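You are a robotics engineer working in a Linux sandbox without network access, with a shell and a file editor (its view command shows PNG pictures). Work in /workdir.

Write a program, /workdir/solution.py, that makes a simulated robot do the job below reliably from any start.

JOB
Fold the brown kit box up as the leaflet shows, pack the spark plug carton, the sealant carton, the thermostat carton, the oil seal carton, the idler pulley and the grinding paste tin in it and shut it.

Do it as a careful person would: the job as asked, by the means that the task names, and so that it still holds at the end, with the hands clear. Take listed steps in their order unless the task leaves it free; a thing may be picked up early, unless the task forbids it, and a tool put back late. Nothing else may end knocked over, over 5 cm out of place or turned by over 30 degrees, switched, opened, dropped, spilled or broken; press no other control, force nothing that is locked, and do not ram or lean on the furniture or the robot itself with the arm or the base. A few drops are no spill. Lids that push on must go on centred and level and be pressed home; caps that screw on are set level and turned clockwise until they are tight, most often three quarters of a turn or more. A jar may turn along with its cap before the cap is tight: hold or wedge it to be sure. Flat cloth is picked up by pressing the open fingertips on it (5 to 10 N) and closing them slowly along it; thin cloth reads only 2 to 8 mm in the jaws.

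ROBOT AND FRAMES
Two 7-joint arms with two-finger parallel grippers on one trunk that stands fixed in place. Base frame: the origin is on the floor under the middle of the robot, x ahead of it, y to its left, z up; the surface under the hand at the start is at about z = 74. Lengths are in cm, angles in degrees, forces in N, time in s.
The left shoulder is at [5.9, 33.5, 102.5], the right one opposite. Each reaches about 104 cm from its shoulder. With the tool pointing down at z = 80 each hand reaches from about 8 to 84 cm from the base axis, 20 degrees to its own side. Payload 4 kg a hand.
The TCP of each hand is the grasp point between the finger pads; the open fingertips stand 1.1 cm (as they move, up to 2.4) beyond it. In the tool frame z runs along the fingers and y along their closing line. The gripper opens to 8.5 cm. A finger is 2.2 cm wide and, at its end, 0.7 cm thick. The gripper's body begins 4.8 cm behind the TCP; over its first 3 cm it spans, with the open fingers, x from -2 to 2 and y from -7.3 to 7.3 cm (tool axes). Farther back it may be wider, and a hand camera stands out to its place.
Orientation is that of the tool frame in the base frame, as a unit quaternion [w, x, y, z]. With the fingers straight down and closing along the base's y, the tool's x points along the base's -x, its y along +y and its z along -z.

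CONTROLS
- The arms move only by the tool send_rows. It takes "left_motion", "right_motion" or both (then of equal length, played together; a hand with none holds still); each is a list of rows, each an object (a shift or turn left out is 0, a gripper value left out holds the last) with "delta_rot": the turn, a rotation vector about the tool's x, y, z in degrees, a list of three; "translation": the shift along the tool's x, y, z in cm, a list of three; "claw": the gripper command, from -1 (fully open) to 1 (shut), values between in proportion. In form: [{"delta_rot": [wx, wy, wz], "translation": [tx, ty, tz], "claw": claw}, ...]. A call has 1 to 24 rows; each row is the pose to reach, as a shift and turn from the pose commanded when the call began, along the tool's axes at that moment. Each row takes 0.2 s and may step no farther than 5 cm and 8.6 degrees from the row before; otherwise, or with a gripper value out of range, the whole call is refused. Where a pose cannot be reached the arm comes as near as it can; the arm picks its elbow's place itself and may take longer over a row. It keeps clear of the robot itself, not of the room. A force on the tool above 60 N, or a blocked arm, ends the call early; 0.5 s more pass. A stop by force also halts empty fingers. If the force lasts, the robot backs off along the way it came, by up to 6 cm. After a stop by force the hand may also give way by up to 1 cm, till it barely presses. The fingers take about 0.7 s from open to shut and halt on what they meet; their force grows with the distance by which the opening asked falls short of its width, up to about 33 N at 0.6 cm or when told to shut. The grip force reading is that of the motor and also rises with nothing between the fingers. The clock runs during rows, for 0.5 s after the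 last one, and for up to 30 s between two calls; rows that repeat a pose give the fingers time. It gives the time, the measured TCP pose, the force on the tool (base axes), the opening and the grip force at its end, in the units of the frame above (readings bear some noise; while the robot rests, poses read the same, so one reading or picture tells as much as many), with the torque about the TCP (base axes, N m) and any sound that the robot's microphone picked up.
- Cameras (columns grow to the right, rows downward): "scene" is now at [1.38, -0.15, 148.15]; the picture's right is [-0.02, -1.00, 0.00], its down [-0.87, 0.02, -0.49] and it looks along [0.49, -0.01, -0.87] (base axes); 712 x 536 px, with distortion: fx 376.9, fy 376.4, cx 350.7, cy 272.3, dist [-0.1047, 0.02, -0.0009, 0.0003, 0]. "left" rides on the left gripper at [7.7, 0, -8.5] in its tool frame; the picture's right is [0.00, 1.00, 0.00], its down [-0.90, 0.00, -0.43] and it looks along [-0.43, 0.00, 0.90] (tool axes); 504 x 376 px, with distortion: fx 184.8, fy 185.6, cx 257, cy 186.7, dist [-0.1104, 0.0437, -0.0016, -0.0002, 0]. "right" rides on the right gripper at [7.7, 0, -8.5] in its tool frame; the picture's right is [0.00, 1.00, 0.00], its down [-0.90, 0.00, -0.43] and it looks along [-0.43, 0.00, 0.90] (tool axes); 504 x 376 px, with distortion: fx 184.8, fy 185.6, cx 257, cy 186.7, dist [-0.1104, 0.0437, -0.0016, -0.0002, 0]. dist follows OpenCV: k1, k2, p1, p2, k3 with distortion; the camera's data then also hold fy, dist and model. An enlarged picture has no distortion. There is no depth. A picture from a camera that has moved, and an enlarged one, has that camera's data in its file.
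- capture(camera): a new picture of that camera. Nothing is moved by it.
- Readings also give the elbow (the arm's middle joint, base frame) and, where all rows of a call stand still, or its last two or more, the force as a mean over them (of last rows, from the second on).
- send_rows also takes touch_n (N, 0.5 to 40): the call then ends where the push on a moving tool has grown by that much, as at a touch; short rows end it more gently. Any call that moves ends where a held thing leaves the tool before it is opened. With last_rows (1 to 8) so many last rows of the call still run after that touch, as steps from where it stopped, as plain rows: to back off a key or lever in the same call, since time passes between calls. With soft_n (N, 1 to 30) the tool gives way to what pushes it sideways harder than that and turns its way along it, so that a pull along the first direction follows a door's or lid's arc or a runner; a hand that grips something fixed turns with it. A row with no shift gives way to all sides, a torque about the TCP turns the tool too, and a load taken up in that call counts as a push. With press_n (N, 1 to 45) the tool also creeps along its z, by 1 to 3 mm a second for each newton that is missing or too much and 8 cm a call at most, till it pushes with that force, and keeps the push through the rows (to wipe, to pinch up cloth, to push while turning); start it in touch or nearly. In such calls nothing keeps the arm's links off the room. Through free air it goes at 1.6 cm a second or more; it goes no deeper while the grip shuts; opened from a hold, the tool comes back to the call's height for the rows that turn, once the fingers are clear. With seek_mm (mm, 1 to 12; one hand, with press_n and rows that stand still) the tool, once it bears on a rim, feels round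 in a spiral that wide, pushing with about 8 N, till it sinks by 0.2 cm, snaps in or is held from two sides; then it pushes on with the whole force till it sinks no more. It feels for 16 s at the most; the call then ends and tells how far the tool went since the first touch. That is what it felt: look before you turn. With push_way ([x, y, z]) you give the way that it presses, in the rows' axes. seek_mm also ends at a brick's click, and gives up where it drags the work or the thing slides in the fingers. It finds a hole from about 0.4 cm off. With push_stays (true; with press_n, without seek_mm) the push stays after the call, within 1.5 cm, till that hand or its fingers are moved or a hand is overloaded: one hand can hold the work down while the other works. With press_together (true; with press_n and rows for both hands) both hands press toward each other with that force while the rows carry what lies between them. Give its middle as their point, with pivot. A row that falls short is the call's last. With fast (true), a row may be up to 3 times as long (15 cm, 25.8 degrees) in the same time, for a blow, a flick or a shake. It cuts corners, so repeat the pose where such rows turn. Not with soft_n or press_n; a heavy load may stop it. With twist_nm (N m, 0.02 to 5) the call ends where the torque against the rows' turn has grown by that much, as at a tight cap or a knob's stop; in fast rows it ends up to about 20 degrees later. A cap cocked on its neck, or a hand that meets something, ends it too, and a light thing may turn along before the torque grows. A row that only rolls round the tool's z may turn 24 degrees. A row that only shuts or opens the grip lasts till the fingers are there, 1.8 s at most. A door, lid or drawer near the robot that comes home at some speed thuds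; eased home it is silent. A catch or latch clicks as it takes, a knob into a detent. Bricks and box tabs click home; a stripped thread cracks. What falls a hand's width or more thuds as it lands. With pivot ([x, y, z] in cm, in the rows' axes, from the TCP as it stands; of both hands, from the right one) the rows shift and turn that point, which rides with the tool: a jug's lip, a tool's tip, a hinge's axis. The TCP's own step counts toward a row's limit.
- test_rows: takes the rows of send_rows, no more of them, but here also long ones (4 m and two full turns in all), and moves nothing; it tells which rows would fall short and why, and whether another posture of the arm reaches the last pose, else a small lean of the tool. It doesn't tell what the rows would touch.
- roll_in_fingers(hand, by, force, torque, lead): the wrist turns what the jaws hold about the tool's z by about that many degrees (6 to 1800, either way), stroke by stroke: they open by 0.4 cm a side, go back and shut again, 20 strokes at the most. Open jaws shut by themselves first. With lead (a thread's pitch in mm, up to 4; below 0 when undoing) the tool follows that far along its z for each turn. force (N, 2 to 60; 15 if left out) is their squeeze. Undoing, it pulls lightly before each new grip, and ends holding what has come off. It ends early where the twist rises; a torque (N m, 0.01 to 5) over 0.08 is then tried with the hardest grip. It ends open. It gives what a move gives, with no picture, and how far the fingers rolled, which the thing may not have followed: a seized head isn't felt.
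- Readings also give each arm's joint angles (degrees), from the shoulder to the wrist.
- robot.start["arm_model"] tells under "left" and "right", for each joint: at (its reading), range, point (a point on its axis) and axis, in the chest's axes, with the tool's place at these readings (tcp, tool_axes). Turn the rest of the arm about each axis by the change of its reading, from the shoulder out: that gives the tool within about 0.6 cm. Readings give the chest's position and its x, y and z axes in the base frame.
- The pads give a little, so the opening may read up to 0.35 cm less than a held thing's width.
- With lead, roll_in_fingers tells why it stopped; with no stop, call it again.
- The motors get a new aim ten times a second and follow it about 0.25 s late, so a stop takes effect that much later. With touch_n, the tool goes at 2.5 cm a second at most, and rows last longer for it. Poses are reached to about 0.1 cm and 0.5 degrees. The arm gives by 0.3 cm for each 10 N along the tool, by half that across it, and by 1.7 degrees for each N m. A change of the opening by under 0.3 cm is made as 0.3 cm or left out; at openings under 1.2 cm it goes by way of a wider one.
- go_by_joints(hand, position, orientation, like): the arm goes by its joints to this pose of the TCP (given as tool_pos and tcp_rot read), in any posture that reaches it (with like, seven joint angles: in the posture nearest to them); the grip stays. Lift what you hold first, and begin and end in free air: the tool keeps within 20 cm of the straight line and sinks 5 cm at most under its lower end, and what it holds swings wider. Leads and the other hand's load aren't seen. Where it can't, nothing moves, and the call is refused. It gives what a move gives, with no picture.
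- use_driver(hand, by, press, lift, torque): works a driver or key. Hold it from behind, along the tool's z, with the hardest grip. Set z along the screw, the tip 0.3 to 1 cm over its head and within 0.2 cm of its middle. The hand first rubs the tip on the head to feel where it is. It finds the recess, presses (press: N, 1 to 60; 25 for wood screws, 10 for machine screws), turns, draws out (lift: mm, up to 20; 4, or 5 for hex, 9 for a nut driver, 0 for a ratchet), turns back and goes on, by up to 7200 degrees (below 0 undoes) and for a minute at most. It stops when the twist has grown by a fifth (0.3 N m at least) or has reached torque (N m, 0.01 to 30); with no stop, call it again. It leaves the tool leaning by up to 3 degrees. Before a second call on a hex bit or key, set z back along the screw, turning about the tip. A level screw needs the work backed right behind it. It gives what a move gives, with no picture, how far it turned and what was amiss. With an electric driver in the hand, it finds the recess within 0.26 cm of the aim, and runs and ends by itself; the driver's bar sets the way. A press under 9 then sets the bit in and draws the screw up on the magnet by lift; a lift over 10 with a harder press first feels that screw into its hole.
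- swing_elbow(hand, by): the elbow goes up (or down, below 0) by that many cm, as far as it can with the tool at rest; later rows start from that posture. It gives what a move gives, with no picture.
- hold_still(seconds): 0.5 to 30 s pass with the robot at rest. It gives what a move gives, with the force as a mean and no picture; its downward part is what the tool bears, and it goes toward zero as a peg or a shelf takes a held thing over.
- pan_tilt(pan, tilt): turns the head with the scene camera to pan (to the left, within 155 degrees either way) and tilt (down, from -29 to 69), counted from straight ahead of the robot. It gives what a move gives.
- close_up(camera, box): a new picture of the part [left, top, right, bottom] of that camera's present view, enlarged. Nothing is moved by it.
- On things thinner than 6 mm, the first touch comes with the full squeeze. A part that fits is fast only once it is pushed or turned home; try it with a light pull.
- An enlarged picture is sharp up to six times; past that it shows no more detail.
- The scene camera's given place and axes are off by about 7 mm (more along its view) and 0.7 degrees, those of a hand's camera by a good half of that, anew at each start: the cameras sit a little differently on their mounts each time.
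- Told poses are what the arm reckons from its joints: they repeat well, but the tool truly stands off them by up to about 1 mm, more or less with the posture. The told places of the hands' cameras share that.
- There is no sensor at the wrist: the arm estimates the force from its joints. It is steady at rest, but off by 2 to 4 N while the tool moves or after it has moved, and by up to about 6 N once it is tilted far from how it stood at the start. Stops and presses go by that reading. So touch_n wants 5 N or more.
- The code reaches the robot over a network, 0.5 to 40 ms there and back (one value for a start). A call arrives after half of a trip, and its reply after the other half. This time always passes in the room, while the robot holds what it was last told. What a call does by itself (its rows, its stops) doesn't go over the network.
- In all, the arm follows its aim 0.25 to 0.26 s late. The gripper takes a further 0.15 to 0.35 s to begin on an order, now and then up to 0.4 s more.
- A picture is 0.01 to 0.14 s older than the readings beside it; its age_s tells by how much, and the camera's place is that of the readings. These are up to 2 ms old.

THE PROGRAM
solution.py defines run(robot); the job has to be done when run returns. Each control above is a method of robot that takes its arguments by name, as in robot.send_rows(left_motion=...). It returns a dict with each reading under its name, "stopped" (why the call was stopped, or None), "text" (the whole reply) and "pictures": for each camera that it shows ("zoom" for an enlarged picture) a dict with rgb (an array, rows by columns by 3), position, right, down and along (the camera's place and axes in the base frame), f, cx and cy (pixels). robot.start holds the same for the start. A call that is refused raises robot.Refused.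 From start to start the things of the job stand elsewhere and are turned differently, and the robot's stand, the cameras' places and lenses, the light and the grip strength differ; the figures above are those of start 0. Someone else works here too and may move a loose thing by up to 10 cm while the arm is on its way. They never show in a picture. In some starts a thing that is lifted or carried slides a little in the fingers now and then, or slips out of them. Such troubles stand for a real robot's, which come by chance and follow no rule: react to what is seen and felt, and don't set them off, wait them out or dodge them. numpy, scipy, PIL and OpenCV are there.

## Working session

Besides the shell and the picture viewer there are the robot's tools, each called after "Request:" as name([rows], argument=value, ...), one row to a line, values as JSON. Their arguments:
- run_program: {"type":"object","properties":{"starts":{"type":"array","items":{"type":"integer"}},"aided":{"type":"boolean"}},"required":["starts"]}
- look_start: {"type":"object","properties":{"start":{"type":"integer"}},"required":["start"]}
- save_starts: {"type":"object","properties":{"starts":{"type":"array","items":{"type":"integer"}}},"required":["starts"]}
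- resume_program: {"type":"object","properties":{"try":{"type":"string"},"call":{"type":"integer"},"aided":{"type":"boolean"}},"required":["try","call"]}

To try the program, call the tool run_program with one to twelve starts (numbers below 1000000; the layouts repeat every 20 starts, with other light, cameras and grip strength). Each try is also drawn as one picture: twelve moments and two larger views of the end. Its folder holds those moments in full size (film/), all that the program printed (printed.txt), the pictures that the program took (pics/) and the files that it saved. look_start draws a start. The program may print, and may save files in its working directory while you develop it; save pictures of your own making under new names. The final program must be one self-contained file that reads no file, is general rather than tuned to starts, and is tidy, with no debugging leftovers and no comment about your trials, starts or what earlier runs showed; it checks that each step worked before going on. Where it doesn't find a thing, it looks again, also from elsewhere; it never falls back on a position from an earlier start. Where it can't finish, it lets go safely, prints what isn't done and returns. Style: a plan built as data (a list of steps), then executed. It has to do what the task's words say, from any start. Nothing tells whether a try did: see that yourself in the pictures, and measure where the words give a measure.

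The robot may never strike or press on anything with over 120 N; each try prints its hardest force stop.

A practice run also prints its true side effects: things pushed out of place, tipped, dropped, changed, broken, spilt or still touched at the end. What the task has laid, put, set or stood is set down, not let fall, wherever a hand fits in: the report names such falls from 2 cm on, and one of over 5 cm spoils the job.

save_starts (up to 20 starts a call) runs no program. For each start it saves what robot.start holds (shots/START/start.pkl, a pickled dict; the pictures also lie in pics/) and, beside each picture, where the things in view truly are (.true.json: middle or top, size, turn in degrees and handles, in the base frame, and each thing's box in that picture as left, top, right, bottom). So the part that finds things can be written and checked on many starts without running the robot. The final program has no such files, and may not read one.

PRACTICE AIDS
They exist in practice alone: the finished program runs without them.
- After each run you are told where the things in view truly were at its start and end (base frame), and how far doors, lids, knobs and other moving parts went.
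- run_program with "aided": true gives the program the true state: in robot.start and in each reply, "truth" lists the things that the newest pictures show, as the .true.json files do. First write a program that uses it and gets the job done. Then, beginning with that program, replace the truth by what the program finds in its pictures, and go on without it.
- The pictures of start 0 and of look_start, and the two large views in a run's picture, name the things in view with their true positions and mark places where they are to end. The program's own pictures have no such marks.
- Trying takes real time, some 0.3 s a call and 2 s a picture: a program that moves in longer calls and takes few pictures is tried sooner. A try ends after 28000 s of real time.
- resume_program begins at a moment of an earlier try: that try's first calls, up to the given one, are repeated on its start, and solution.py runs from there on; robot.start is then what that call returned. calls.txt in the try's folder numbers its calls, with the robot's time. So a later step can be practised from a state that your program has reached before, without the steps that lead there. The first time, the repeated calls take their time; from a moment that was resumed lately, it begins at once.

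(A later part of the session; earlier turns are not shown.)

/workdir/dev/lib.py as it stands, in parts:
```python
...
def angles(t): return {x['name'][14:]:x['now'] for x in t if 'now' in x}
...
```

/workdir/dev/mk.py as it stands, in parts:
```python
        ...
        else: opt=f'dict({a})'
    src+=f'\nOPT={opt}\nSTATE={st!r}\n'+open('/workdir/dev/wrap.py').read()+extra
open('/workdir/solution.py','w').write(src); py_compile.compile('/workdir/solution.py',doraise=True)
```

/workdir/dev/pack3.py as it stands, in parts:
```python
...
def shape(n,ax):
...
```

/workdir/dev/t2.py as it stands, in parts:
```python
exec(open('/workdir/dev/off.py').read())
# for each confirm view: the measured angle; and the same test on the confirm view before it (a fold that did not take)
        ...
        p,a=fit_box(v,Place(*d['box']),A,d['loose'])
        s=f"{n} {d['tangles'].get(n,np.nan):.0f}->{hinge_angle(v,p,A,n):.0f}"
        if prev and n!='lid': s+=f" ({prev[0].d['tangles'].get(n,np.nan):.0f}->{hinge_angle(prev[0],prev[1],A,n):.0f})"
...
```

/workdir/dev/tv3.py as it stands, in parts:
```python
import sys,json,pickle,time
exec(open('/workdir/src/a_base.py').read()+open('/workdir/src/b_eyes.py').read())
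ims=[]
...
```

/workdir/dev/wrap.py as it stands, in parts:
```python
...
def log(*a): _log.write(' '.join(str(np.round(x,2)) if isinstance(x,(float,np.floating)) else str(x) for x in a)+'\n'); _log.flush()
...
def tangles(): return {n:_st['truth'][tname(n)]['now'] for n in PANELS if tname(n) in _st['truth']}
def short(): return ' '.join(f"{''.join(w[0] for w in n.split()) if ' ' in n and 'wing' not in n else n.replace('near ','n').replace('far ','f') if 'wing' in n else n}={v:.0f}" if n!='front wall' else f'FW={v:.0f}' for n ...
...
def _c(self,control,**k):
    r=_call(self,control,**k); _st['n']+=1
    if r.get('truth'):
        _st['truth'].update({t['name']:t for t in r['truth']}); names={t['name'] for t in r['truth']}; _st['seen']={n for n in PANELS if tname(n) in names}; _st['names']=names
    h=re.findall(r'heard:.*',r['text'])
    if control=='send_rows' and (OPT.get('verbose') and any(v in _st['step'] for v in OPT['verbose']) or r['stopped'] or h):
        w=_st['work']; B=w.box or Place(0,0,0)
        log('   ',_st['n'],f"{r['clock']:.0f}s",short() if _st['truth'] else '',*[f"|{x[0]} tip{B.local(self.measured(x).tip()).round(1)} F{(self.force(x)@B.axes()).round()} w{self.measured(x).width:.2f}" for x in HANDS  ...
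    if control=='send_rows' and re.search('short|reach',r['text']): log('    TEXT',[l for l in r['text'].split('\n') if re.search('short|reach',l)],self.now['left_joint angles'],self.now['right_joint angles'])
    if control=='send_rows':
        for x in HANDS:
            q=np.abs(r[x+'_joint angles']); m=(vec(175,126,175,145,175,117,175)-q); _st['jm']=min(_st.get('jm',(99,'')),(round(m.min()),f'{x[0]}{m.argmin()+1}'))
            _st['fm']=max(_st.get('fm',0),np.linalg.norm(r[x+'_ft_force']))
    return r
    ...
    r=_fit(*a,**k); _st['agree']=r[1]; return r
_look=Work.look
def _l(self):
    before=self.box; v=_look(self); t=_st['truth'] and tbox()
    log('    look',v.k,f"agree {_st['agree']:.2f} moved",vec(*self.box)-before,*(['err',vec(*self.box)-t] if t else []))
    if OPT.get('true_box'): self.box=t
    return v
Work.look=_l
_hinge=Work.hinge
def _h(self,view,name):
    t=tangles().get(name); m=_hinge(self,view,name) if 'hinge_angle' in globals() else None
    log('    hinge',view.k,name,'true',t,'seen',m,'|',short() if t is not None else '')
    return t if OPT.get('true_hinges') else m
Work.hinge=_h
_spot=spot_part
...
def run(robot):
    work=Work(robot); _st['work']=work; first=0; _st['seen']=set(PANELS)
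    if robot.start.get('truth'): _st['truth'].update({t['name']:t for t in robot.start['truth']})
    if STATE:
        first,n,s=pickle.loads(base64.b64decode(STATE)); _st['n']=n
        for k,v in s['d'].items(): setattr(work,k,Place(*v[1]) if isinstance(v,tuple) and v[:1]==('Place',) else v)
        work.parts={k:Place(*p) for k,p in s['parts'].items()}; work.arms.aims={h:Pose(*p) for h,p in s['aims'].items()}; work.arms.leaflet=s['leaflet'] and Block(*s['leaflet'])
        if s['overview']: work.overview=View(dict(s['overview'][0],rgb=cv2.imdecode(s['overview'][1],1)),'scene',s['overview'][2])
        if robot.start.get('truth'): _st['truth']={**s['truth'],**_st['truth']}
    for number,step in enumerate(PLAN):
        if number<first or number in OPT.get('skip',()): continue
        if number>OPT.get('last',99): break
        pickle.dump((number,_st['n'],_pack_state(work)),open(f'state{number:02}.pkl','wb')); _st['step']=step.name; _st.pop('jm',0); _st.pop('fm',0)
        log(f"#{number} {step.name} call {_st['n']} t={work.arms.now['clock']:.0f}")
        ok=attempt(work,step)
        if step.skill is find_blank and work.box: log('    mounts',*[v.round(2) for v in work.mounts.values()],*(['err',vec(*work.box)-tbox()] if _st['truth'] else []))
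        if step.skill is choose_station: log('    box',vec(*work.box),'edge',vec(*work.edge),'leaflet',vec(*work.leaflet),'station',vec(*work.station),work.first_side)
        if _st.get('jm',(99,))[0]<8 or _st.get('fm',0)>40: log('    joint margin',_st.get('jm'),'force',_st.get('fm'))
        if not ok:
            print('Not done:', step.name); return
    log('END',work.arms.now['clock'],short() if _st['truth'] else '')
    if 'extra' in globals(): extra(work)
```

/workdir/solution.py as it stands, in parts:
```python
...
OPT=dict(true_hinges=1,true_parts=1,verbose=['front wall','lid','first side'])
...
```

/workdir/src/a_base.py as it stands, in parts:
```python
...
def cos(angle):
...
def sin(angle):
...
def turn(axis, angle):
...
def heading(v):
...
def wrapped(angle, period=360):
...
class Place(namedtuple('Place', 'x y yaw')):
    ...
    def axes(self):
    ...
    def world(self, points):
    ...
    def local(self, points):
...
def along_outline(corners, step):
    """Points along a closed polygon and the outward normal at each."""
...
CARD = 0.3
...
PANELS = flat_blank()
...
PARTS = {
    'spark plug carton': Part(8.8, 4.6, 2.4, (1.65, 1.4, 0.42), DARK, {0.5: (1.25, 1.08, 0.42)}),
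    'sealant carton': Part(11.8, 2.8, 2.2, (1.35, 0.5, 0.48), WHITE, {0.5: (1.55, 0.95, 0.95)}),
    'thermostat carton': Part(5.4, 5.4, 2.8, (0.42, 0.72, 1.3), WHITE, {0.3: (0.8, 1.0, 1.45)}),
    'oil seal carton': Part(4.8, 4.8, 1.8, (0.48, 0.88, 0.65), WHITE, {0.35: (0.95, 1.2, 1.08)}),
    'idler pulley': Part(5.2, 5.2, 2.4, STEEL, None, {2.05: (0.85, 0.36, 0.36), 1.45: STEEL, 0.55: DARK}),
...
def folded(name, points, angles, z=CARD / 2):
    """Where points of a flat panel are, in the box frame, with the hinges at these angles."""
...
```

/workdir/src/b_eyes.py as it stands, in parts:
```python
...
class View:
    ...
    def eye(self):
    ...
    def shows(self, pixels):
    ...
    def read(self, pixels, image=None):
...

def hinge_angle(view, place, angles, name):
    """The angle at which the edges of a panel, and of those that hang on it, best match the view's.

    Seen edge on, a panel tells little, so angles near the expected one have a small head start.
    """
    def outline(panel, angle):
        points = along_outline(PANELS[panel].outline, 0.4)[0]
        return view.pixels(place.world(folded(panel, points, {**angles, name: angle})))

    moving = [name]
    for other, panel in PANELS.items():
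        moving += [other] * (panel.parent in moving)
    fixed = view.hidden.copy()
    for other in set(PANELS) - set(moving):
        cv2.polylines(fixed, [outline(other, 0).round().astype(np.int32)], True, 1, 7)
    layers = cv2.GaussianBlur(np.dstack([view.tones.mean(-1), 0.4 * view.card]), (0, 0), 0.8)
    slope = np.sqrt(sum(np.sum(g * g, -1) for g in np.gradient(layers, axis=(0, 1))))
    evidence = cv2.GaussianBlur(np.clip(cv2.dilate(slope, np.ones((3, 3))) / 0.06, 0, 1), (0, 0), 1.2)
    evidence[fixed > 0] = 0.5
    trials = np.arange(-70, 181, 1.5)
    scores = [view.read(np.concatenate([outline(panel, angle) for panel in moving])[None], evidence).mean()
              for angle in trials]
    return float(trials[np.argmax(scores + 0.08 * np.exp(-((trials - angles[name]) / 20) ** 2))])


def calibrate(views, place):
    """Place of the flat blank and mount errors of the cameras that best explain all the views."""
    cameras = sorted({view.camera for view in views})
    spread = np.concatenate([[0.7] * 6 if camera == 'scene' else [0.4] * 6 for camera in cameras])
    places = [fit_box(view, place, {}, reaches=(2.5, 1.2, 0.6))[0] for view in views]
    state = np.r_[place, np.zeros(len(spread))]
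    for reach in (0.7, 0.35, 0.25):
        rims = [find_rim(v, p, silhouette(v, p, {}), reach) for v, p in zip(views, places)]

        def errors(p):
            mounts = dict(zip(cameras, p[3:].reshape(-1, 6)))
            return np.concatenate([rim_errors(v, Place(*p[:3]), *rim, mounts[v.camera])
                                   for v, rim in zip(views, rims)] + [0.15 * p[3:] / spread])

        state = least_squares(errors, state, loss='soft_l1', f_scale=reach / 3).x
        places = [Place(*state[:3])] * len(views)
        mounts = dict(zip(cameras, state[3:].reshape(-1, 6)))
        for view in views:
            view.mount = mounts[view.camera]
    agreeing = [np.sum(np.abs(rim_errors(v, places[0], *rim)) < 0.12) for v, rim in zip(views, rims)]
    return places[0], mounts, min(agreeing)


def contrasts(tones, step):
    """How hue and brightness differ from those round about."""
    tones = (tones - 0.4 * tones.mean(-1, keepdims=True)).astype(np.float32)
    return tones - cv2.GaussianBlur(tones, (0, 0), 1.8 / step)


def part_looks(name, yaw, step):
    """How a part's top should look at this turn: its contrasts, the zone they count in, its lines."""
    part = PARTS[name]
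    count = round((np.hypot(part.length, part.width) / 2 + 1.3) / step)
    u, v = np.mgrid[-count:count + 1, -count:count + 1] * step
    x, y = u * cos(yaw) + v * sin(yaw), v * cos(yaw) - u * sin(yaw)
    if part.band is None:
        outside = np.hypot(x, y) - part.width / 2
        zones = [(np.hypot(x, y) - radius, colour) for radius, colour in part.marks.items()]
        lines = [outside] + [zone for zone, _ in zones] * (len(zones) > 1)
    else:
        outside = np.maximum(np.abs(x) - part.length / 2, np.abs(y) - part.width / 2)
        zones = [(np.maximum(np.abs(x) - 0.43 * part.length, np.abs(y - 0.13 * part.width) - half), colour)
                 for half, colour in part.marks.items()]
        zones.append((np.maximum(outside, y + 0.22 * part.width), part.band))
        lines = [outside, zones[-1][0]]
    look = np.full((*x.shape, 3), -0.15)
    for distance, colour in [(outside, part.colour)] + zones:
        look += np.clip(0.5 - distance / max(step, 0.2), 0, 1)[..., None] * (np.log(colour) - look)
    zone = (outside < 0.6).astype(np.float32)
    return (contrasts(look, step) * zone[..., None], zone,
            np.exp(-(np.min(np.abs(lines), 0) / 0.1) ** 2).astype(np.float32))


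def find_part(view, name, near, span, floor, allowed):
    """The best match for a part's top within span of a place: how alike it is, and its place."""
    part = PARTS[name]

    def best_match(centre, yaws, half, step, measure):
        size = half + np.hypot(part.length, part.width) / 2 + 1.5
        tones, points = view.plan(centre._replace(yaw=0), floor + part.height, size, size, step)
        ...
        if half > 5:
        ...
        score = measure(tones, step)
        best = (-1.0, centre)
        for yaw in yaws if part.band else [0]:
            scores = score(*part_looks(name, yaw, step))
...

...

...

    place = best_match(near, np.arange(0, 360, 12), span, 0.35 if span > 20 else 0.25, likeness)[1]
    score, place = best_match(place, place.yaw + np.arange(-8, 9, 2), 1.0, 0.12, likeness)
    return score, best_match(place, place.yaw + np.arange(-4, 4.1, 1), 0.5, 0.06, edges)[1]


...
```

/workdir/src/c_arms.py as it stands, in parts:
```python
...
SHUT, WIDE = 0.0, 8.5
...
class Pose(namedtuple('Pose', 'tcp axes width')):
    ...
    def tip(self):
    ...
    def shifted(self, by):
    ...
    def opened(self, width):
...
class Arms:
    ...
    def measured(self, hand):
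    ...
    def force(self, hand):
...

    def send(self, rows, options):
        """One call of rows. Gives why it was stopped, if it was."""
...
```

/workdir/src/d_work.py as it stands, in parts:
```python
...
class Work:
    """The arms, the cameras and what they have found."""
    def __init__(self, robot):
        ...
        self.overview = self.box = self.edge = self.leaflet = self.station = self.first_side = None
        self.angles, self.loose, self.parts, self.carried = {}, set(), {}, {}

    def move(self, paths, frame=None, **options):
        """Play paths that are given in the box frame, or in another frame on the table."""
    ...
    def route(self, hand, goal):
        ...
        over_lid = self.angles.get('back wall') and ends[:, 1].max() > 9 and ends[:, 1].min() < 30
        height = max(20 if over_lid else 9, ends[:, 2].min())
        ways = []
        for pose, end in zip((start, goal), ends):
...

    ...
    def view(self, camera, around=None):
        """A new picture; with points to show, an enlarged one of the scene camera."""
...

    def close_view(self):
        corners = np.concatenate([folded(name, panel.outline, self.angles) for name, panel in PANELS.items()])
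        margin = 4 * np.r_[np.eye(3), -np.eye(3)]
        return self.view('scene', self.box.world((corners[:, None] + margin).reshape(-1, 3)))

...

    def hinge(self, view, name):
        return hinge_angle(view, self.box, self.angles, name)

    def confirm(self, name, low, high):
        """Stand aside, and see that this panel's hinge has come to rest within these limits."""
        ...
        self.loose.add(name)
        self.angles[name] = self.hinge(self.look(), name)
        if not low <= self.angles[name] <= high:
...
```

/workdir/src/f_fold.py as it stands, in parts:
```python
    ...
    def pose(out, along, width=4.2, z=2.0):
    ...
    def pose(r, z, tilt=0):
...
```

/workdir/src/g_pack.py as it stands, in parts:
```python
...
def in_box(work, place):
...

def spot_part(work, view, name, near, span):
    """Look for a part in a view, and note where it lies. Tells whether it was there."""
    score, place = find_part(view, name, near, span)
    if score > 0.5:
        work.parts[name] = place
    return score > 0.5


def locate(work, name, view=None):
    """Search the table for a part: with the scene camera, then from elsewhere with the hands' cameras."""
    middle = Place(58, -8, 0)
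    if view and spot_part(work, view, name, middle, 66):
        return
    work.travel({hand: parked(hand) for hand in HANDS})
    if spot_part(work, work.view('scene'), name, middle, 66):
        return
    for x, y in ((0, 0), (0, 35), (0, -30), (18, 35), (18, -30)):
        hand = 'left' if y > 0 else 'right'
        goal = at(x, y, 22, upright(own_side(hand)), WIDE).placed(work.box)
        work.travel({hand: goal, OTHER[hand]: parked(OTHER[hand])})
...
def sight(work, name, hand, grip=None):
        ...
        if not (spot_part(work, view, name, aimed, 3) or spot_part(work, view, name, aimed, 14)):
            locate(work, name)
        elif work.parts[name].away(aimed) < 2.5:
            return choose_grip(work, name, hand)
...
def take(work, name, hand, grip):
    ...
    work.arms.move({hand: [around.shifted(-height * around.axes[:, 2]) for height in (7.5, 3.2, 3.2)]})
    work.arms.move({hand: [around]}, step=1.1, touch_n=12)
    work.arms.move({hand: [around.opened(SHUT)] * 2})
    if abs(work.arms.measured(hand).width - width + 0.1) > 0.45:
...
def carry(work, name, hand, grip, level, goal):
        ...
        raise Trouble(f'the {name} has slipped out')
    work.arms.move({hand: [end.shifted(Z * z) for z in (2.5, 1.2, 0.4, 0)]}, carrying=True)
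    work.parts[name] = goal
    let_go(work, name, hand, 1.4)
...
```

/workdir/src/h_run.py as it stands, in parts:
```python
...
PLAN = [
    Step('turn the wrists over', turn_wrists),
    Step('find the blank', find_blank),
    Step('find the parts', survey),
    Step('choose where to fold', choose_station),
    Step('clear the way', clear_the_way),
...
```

```bash
cd /workdir; python3 - <<'EOF'
s=open('src/b_eyes.py').read()
a=s.index("def part_looks("); b=s.index("def find_part(")
s=s[:a]+'''def part_looks(name, yaw, skew, step):
    """How a part should look with its foot askew of its top: its contrasts, their zone, its lines."""
    def outside(x, y):
        if part.band is None:
            return np.hypot(x, y) - part.width / 2
        return np.maximum(np.abs(x) - part.length / 2, np.abs(y) - part.width / 2)

    part = PARTS[name]
    count = round((np.hypot(part.length, part.width) / 2 + 3) / step)
    u, v = np.mgrid[-count:count + 1, -count:count + 1] * step
    x, y = u * cos(yaw) + v * sin(yaw), v * cos(yaw) - u * sin(yaw)
    dx, dy, _ = skew @ turn(Z, yaw)
    top, body = outside(x, y), np.min([outside(x - k * dx, y - k * dy) for k in (0, 0.33, 0.67, 1)], 0)
    if part.band is None:
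        zones = [(np.hypot(x, y) - radius, colour) for radius, colour in part.marks.items()]
        lines = [top] + [zone for zone, _ in zones] * (len(zones) > 1)
    else:
        zones = [(np.maximum(np.abs(x) - 0.43 * part.length, np.abs(y - 0.13 * part.width) - half), colour)
                 for half, colour in part.marks.items()]
        zones.append((np.maximum(top, y + 0.22 * part.width), part.band))
        lines = [top, zones[-1][0]]
    look = np.full((*x.shape, 3), -0.15)
    for distance, colour in [(body, np.multiply(0.55, part.colour)), (top, part.colour)] + zones:
        look += np.clip(0.5 - distance / max(step, 0.2), 0, 1)[..., None] * (np.log(colour) - look)
    zone = (body < 0.6).astype(np.float32)
    return (contrasts(look, step) * zone[..., None], zone,
            np.exp(-(np.min(np.abs(lines), 0) / 0.1) ** 2).astype(np.float32))


'''+s[b:]
for x,y in [("tones - 0.4 * tones.mean","tones - 0.7 * tones.mean"),
("size = half + np.hypot(part.length, part.width) / 2 + 1.5","size = half + np.hypot(part.length, part.width) / 2 + 3.5"),
("        best = (-1.0, centre)\n","        sight_line = view.eye() - centre.world(Z * (floor + part.height))\n        best, skew = (-1.0, centre), sight_line * part.height / (sight_line[2] + part.height)\n"),
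("part_looks(name, yaw, step)","part_looks(name, yaw, skew, step)"),
('''    place = best_match(near, np.arange(0, 360, 12), span, 0.35 if span > 20 else 0.25, likeness)[1]
''','''    place = best_match(near, np.arange(0, 360, 15), span, 0.4, likeness)[1] if span > 5 else near
    place = best_match(place, np.arange(0, 360, 12), 3, 0.25, likeness)[1]
''')]:
    assert x in s,x
    s=s.replace(x,y)
open('src/b_eyes.py','w').write(s)
EOF
python3 dev/t4.py & python3 dev/t5.py '058*' > /tmp/o; wait; cat /tmp/o
```

```text
0 spark 0.83  1.3    1 [0.34] | seala 0.71  1.2    0 [0.50] | therm 0.76  0.9    0 [0.39] | oil s 0.84  0.8    0 [0.45] | idler 0.66  0.9    0 [0.27] | grind 0.81  1.4    0 [0.52]
1 spark 0.80  0.6    0 [0.28] | seala 0.86  0.6    0 [0.31] | therm 0.81  0.7    0 [0.39] | oil s 0.82  0.5   -1 [0.50] | idler 0.24 60.2    0 [0.24] | grind 0.83  0.6    0 [0.55]
2 spark 0.73  1.1   -1 [0.38] | seala 0.75  1.4    0 [0.30] | therm 0.81  1.6   -1 [0.33] | oil s 0.81  1.6   -2 [0.46] | idler 0.70  1.7    0 [0.23] | grind 0.81  1.2    0 [0.51]
3 spark 0.80  0.8    1 [0.35] | seala 0.76  0.9    0 [0.50] | therm 0.79  0.8    1 [0.38] | oil s 0.82  0.8    0 [0.26] | idler 0.65  0.8    0 [0.38] | grind 0.83  0.9    0 [0.52]
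4 spark 0.69  0.9    0 [0.41] | seala 0.75  1.2    0 [0.49] | therm 0.79  0.4    1 [0.33] | oil s 0.80  0.5    1 [0.26] | idler 0.54  0.3    0 [0.24] | grind 0.52 47.2    0 [0.52]
5 spark 0.78  2.8    0 [0.32] | seala 0.75  2.7    0 [0.48] | therm 0.84  3.6    0 [0.34] | oil s 0.84  3.3    0 [0.25] | idler 0.66  3.8    0 [0.39] | grind 0.79  2.5    0 [0.51]
6 spark 0.55  1.8    1 [0.32] | seala 0.71  1.9    0 [0.49] | therm 0.77  1.8    0 [0.34] | oil s 0.77  1.8    0 [0.38] | idler 0.50  1.9    0 [0.30] | grind 0.73  1.5    0 [0.52]
7 spark 0.79  1.4   -2 [0.38] | seala 0.85  1.6   -2 [0.51] | therm 0.75  2.7   -1 [0.32] | oil s 0.78  3.0    1 [0.43] | idler 0.68  3.1    0 [0.22] | grind 0.79  1.4    0 [0.57]
8 spark 0.74  1.1    1 [0.40] | seala 0.51 44.1  -26 [0.51] | therm 0.83  1.8    0 [0.32] | oil s 0.85  1.9    1 [0.57] | idler 0.39  1.7    0 [0.34] | grind 0.79  1.0    0 [0.52]
9 spark 0.78  0.4    0 [0.44] | seala 0.48  0.9    0 [0.47] | therm 0.84  1.9    0 [0.33] | oil s 0.83  2.1   -1 [0.48] | idler 0.67  2.1    0 [0.33] | grind 0.78  0.3    0 [0.52]
10 spark 0.76  0.9    0 [0.39] | seala 0.73  1.1    0 [0.49] | therm 0.83  0.3    1 [0.28] | oil s 0.86  0.1    0 [0.46] | idler 0.70  0.2    0 [0.32] | grind 0.83  1.1    0 [0.55]
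11 spark 0.73  1.1   -1 [0.36] | seala 0.31 40.2   67 [0.31] | therm 0.81  1.0   -1 [0.34] | oil s 0.82  1.2   -1 [0.55] | idler 0.77  0.8    0 [0.29] | grind 0.74  1.5    0 [0.51]
12 spark 0.58  0.7    0 [0.34] | seala 0.84  0.8   -1 [0.50] | therm 0.85  1.3    0 [0.30] | oil s 0.87  1.2    1 [0.25] | idler 0.74  1.0    0 [0.25] | grind 0.82  0.8    0 [0.55]
13 spark 0.66  0.2   -1 [0.33] | seala 0.82  0.6    0 [0.49] | therm 0.81  0.6    0 [0.33] | oil s 0.81  0.5   -1 [0.38] | idler 0.70  0.8    0 [0.18] | grind 0.82  0.3    0 [0.53]
14 spark 0.77  2.1    0 [0.36] | seala 0.68  3.2    0 [0.51] | therm 0.80  2.3    1 [0.39] | oil s 0.83  2.3    0 [0.41] | idler 0.60  2.8    0 [0.26] | grind 0.83  3.0    0 [0.53]
15 spark 0.35 105.1 -168 [0.35] | seala 0.84  1.3   -1 [0.51] | therm 0.65  1.0    0 [0.42] | oil s 0.37 48.5 -180 [0.37] | idler 0.61  1.2    0 [0.22] | grind 0.79  1.4    0 [0.52]
16 spark 0.79  1.8    0 [0.33] | seala 0.76  2.2    0 [0.49] | therm 0.83  1.8    1 [0.34] | oil s 0.85  1.7    0 [0.44] | idler 0.69  2.0    0 [0.34] | grind 0.81  1.8    0 [0.52]
17 spark 0.72  1.8    0 [0.40] | seala 0.52 12.7 -158 [0.52] | therm 0.81  0.5    0 [0.41] | oil s 0.83  0.8    0 [0.43] | idler 0.25 76.3    0 [0.25] | grind 0.82  2.1    0 [0.56]
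18 spark 0.72  3.2    0 [0.33] | seala 0.50 79.9 -117 [0.50] | therm 0.79  2.3    1 [0.34] | oil s 0.81  2.3    0 [0.48] | idler 0.17 92.0    0 [0.17] | grind 0.74  3.0    0 [0.50]
19 spark 0.80  0.9    0 [0.36] | seala 0.83  0.7    0 [0.49] | therm 0.83  0.5    0 [0.34] | oil s 0.80  0.6    0 [0.22] | idler 0.62  0.6    0 [0.18] | grind 0.69  0.7    0 [0.46]
111.90637826919556
058_start0 1 scene spark p 0.82 [0.37] [0.69 1.21] 1 floor 0.0 0.8s
058_start0 1 scene sealant 0.70 [0.49] [-0.5   1.26] 0 floor -0.0 0.8s
058_start0 1 scene thermos 0.77 [0.36] [-0.81 -0.37] -1 floor 0.0 0.6s
058_start0 1 scene oil sea 0.84 [0.45] [0.68 0.36] 0 floor 0.0 0.6s
058_start0 1 scene idler p 0.67 [0.28] [-0.03  0.9 ]  floor 0.0 0.1s
058_start0 1 scene grindin 0.83 [0.54] [-1.18 -0.92]  floor -0.0 0.1s
058_start0 33 left spark p 0.83 [0.29] [ 0.02 -0.07] 0 floor 0.0 0.3s
058_start0 35 right spark p 0.09 [0.23] [ 1.22 -4.21] -85 floor 0.0 0.3s
058_start0 36 right spark p 0.75 [0.24] [-0.07 -0.06] 0 floor 0.0 0.3s
058_start0 37 right spark p 0.83 [0.33] [-0.08  0.01] 0 floor 0.0 0.3s
058_start0 38 right spark p 0.83 [0.33] [-0.06 -0.06] 0 floor 0.0 0.3s
058_start3 1 scene spark p 0.79 [0.35] [-0.4   0.69] 1 floor 0.0 0.7s
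058_start3 1 scene sealant 0.76 [0.51] [-0.51  0.59] 0 floor -0.0 0.8s
058_start3 1 scene thermos 0.81 [0.41] [ 0.03 -0.77] 1 floor 0.0 0.6s
058_start3 1 scene oil sea 0.82 [0.27] [-0.74 -0.2 ] 0 floor 0.0 0.6s
058_start3 1 scene idler p 0.65 [0.38] [-0.37  0.72]  floor 0.0 0.1s
058_start3 1 scene grindin 0.83 [0.54] [-0.54 -0.66]  floor -0.0 0.1s
058_start3 7 left spark p 0.82 [0.31] [0.12 0.1 ] 0 floor 0.0 0.3s
058_start3 8 left spark p 0.83 [0.30] [0.09 0.25] 0 floor 0.0 0.3s
058_start3 35 left spark p 0.83 [0.31] [0.16 0.19] 0 floor 0.0 0.3s
058_start3 37 right spark p 0.79 [0.34] [ 0.18 -0.16] 0 floor 0.3 0.3s
058_start3 38 right spark p 0.77 [0.36] [ 0.03 -0.16] 0 floor 0.3 0.3s
058_start3 39 right idler p 0.86 [0.15] [ 0.01 -0.16]  floor 0.0 0.0s
058_start3 41 right idler p 0.83 [0.20] [ 0.06 -0.24]  floor 0.3 0.0s
058_start3 42 right idler p 0.61 [0.18] [ 0.16 -0.15]  floor 0.3 0.0s
058_start3 43 left sealant 0.84 [0.18] [0.06 0.03] -1 floor -0.0 0.4s
058_start3 45 left sealant 0.84 [0.32] [0.09 0.11] 0 floor -0.0 0.4s
058_start3 49 left sealant 0.83 [0.21] [0.11 0.08] -1 floor -0.0 0.4s
058_start3 53 right sealant 0.65 [0.50] [ 0.   -0.16] -1 floor 0.3 0.4s
058_start3 54 right sealant 0.62 [0.27] [-0.04 -0.02] 0 floor 0.3 0.4s
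058_start3 55 right thermos 0.84 [0.24] [0.01 0.19] 0 floor 0.0 0.2s
058_start3 59 right thermos 0.83 [0.34] [-0.02  0.26] 0 floor 0.3 0.2s
058_start3 60 right thermos 0.64 [0.26] [0.33 0.2 ] -1 floor 0.3 0.2s
058_start3 61 left grindin 0.81 [0.41] [-0.13  0.18]  floor -0.0 0.0s
058_start3 65 right grindin 0.66 [0.39] [ 0.09 -0.1 ]  floor 0.2 0.0s
058_start3 66 right grindin 0.59 [0.35] [ 0.13 -0.08]  floor 0.2 0.0s
058_start3 67 right oil sea 0.83 [0.32] [0.22 0.02] -1 floor 0.0 0.2s
058_start3 69 right oil sea 0.64 [0.30] [0.03 0.02] 0 floor 0.3 0.2s
```

```bash
cd /workdir; cat > dev/ed.py <<'EOF'
def edit(path,*pairs):
    path='/workdir/'+path; s=open(path).read()
    for x,y in pairs:
        if isinstance(x,tuple):
            a=s.index(x[0]); b=s.index(x[1],a) if x[1] else len(s); s=s[:a]+y+s[b:]
        else:
            assert s.count(x)==1,(s.count(x),x); s=s.replace(x,y)
    open(path,'w').write(s)
EOF
python3 - <<'EOF'
import sys; sys.path.insert(0,'/workdir/dev')
from ed import edit
edit('src/b_eyes.py',(("def hinge_angle(","def calibrate("),'''def hinge_angle(views, place, angles, name):
    """The angle at which the edges of a panel, and of those that hang on it, best match the views'.

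    Seen edge on, a panel tells little, so angles near the expected one have a small head start.
    """
    def outline(panel, angle):
        return place.world(folded(panel, along_outline(PANELS[panel].outline, 0.4)[0], {**angles, name: angle}))

    moving = [name]
    for other, panel in PANELS.items():
        moving += [other] * (panel.parent in moving)
    trials = np.arange(-70, 181, 1.5)
    edges = np.array([np.concatenate([outline(panel, angle) for panel in moving]) for angle in trials])
    scores = 0.06 * np.exp(-((trials - angles[name]) / 20) ** 2)
    for view in views:
        fixed = view.hidden.copy()
        for other in set(PANELS) - set(moving):
            cv2.polylines(fixed, [view.pixels(outline(other, 0)).round().astype(np.int32)], True, 1, 5)
        layers = cv2.GaussianBlur(np.dstack([view.tones.mean(-1), 0.4 * view.card]), (0, 0), 0.8)
        slope = np.sqrt(sum(np.sum(g * g, -1) for g in np.gradient(layers, axis=(0, 1))))
        evidence = cv2.GaussianBlur(np.clip(cv2.dilate(slope, np.ones((3, 3))) / 0.06, 0, 1), (0, 0), 1.2)
        evidence[fixed > 0] = 0.5
        pixels = view.pixels(edges)
        scores += np.where(view.shows(pixels), view.read(pixels, evidence), 0.5).mean(1) / len(views)
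    return float(trials[np.argmax(scores)])


'''))
edit('src/d_work.py',
(("    def hinge(self","    def confirm("),'''    def hinge(self, name):
        """The angle of a panel's hinge, as the scene camera and the nearer hand's camera see it."""
        views = [self.look(), self.view('left' if PANELS[name].hinge[1] > 0 else 'right')]
        return hinge_angle(views, self.box, self.angles, name)

'''),
("self.hinge(self.look(), name)","self.hinge(name)"),
('''        height = max(20 if over_lid else 9, ends[:, 2].min())
''','''        height = max(self.corners()[:, 2].max() + 4.5 if over_lid else 9, ends[:, 2].min())
'''),
('''    def close_view(self):
        corners = np.concatenate([folded(name, panel.outline, self.angles) for name, panel in PANELS.items()])
''','''    def corners(self):
        return np.concatenate([folded(name, panel.outline, self.angles) for name, panel in PANELS.items()])

    def close_view(self):
'''),("(corners[:, None] + margin)","(self.corners()[:, None] + margin)"),
("self.angles, self.loose, self.parts, self.carried = {}, set(), {}, {}","self.angles, self.loose = {}, set()\n        self.parts, self.carried, self.vacant = {}, {}, {name: [] for name in PARTS}"))
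edit('src/g_pack.py',
(("def spot_part(","def locate("),'''def spot_part(work, view, name, near, span):
    """Look for a part in a view, and note where it lies. Tells whether it was there."""
    def allowed(points):
        free = np.ones(points.shape[:2], bool)
        if span > 5:
            for place in work.vacant[name]:
                free &= np.hypot(points[..., 0] - place.x, points[..., 1] - place.y) > 3
            behind, along, _ = np.moveaxis(work.leaflet.local(points), -1, 0)
            free &= ((behind < 0) | (np.abs(along) > 21)) & (work.edge.local(points)[..., 0] > -1)
        return free

    score, place = find_part(view, name, near, span, CARD * in_box(work, near), allowed)
    if score > (0.56 if span > 5 else 0.45):
        work.parts[name] = place
        return True
    return False


'''),
('''            locate(work, name)
        elif''','''            work.vacant[name] = [aimed]
            locate(work, name)
        elif'''),
("    work.arms.move({hand: [end.shifted(Z * z) for z in (2.5, 1.2, 0.4, 0)]}, carrying=True)\n",
 "    work.arms.move({hand: [end]}, step=0.9, carrying=True, touch_n=12)\n"))
edit('dev/wrap.py',
(("def _h(self","Work.hinge="),'''def _h(self,name):
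    m=_hinge(self,name); t=tangles().get(name)
    log('    hinge',_st['k']-1,name,'true',t,'seen',m,'|',short() if t is not None else '')
    return t if OPT.get('true_hinges') else m
'''),
("    if control=='send_rows' and re.search('short|reach'","""    if control=='send_rows' and r.get('truth'):
        for x,(name,_) in _st['work'].carried.items():
            t=[t for t in r['truth'] if t['name']==name]; P=self.measured(x)
            if t and x+'_motion' in k: log('      held',_st['n'],((t[0]['centre']-P.tip())@P.axes).round(1),'yaw',round(wrapped(t[0]['yaw']-heading(P.axes[:,0]),90)),'tilt',t[0]['tilt'],f'w{P.width:.2f}',self.force(x).round())
    if control=='send_rows' and re.search('short|reach'"""),
("    for number,step in enumerate(PLAN):\n","    for number,step in enumerate(PLAN):\n"),
("    if OPT.get('true_box'): self.box=t\n","    if OPT.get('true_box'): self.box=t\n    moved()\n"),
("_look=Work.look\n","""def moved():
    for n in PARTS:
        t=_st['truth'].get(n)
        if t:
            old=_st.setdefault('pp',{}).get(n); _st['pp'][n]=t['centre']
            if old and n not in _st['step'] and np.linalg.norm(np.subtract(old,t['centre']))>0.7: log('    MOVED',n,old,t['centre'])
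_look=Work.look
"""))
EOF
sed -i 's/hinge_angle(v,p,A,n)/hinge_angle([v,load(f"{run}\/view{int(m[1])+1:03}.pkl")],p,A,n)/' dev/t2.py; cat dev/dry.py | head -60; python3 dev/mk.py "true_hinges=1,verbose=[]"
```

```text
# dry run on a robot that only follows its rows
import sys,json,pickle,glob,time,os
exec(''.join(open(f).read() for f in sorted(glob.glob('/workdir/src/*.py'))))
np.set_printoptions(precision=1,suppress=True,linewidth=200)
VERB='-v' in sys.argv
class Fake:
    class Refused(Exception): pass
    def __init__(s,n):
        s.start=pickle.load(open(f'/workdir/shots/{n}/start.pkl','rb')); s.s=dict(s.start); s.s['text']='heard: click, click'; s.inside=0
        for h in HANDS: s.s[h+'_ft_force']=[0,0,20]; s.s[h+'_joint angles']=[0,0,0,0,0,-1,0]
    def go_by_joints(s,hand,position,orientation,like): s.s[hand+'_tool_pos']=position; s.s[hand+'_tcp_rot']=orientation; s.s['clock']+=11; return dict(s.s)
    def pan_tilt(s,**k): return dict(s.s)
    def send_rows(s,**k):
        for h in HANDS:
            if h+'_motion' in k:
                rows=k[h+'_motion']; assert 1<=len(rows)<=24
                pt,pr=np.zeros(3),Rotation.identity()
                for r in rows:
                    t=np.array(r['translation']);q=Rotation.from_rotvec(np.radians(r['delta_rot']))
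                    assert np.linalg.norm(t-pt)<=5 and np.degrees((pr.inv()*q).magnitude())<=8.6,(t,pt,np.degrees((pr.inv()*q).magnitude())); pt,pr=t,q
                w=(1-r['claw'])*4.25; s.s[h+'_width']=max(w,s.inside)
                q=s.s[h+'_tcp_rot']; R=Rotation.from_quat([*q[1:],q[0]])
                s.s[h+'_tool_pos']=(np.array(s.s[h+'_tool_pos'])+R.apply(pt)).tolist(); x=(R*pr).as_quat(); s.s[h+'_tcp_rot']=[x[3],*x[:3]]
        s.s['clock']+=0.5+0.2*len(rows); return dict(s.s)
stat={}
_ka=Arms.keep_apart
def ka(self,rows):
    for a,b in zip(*(rows.get(h) or repeat(self.aims[h]) for h in HANDS)):
        if np.linalg.norm(a.tcp-b.tcp)<40: stat['gap']=min(stat.get('gap',9),cKDTree(a.body()).query(b.body(),distance_upper_bound=9)[0].min())
    for h in rows:
        for p in rows[h]:
            stat['swing']=max(stat.get('swing',0),abs(attitude(h,p.axes)[2]))
Arms.keep_apart=ka
_e=Arms.eased
def eased(self,h,p):
    q=_e(self,h,p); a=np.degrees(Rotation.from_matrix(q.axes@p.axes.T).as_rotvec())[1]
    if abs(a)>abs(stat.get('lean',0)) and p.tip()[2]<80: stat['lean']=a
    return q
Arms.eased=eased
Work.look=lambda s:None
Work.hinge=lambda s,v,n:s.angles[n]
Work.view=lambda s,*a:None
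spot_part=lambda *a:True
_take=take
def take(work,name,hand,grip):
    work.arms.robot.inside=PARTS[name].width
    if not in_box(work,work.parts[name]):
        pose=grip_pose(work,name,grip,work.parts[name],grip.spare); stat['grip']=f"{hand[0]} {grip.lean}/{grip.side}/{grip.spare} gap {min(b.gap(pose.body()) for b in work.blocks(name)):.1f}"
    _take(work,name,hand,grip)
for n in [int(a) for a in sys.argv[1:] if a.isdigit()] or range(20):
    r=Fake(n); w=Work(r); T={}
    for c in('left','right','scene'): T.update({t['name']:t for t in json.load(open(f'/workdir/shots/{n}/pics/000_{c}.true.json'))['things']})
    b=T['brown kit box']; w.box=Place(*b['centre'][:2],b['yaw']); t0=time.time()
    vs=[View(r.start['pictures'][c],c,np.zeros(6)) for c in('scene','left','right')]; tabs=[table_tone(x) for x in vs]
    calibrate(vs,[card_map(x,t) for x,t in zip(vs,tabs)],w.box); w.overview=vs[0]; w.tables['scene']=tabs[0]
    locate=lambda *a:None; survey(w)
    w.parts={k:Place(*T[k]['centre'][:2],T[k]['yaw']) for k in PARTS if k in T}
    turn_wrists(w); w.arms.move({h:[aside(h).placed(w.box)] for h in HANDS}); t0=time.time(); choose_station(w)
    print(n,'box',vec(*w.box),'edge',round(w.edge.x,1),'leaf',vec(*w.leaflet),'->',vec(*w.station),'first',w.first_side,[k[:5] for k in in_the_way(w,w.station)],'missing',[k[:5] for k in PARTS if k not in T],f'{time.time()-t0:.1f}s')
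    out=[]
```

```bash
cd /workdir; python3 - <<'EOF'
import sys; sys.path.insert(0,'/workdir/dev')
from ed import edit
edit('src/c_arms.py',("    def send(self, rows, options):",'''    def lower(self, hand, pose, slack, **options):
        """Come down gently to a pose; a touch may end the way no more than slack before it."""
        try:
            self.move({hand: [pose]}, step=1.0, touch_n=12, **options)
        except Trouble as trouble:
            if 'held thing' in str(trouble) or np.linalg.norm(self.measured(hand).tcp - pose.tcp) > slack:
                raise

    def send(self, rows, options):'''))
edit('src/g_pack.py',("    work.arms.move({hand: [end]}, step=0.9, carrying=True, touch_n=12)\n","    work.arms.lower(hand, end, 1.2, carrying=True)\n"),
("    work.arms.move({hand: [around]}, step=1.1, touch_n=12)\n    work.arms.move({hand: [around.opened(SHUT)] * 2})","    work.arms.lower(hand, around, 0.4)\n    work.arms.move({hand: [work.arms.aims[hand].opened(SHUT)] * 2})"))
EOF
python3 dev/mk.py "true_hinges=1,verbose=[]"
```

```text
(no output)
```

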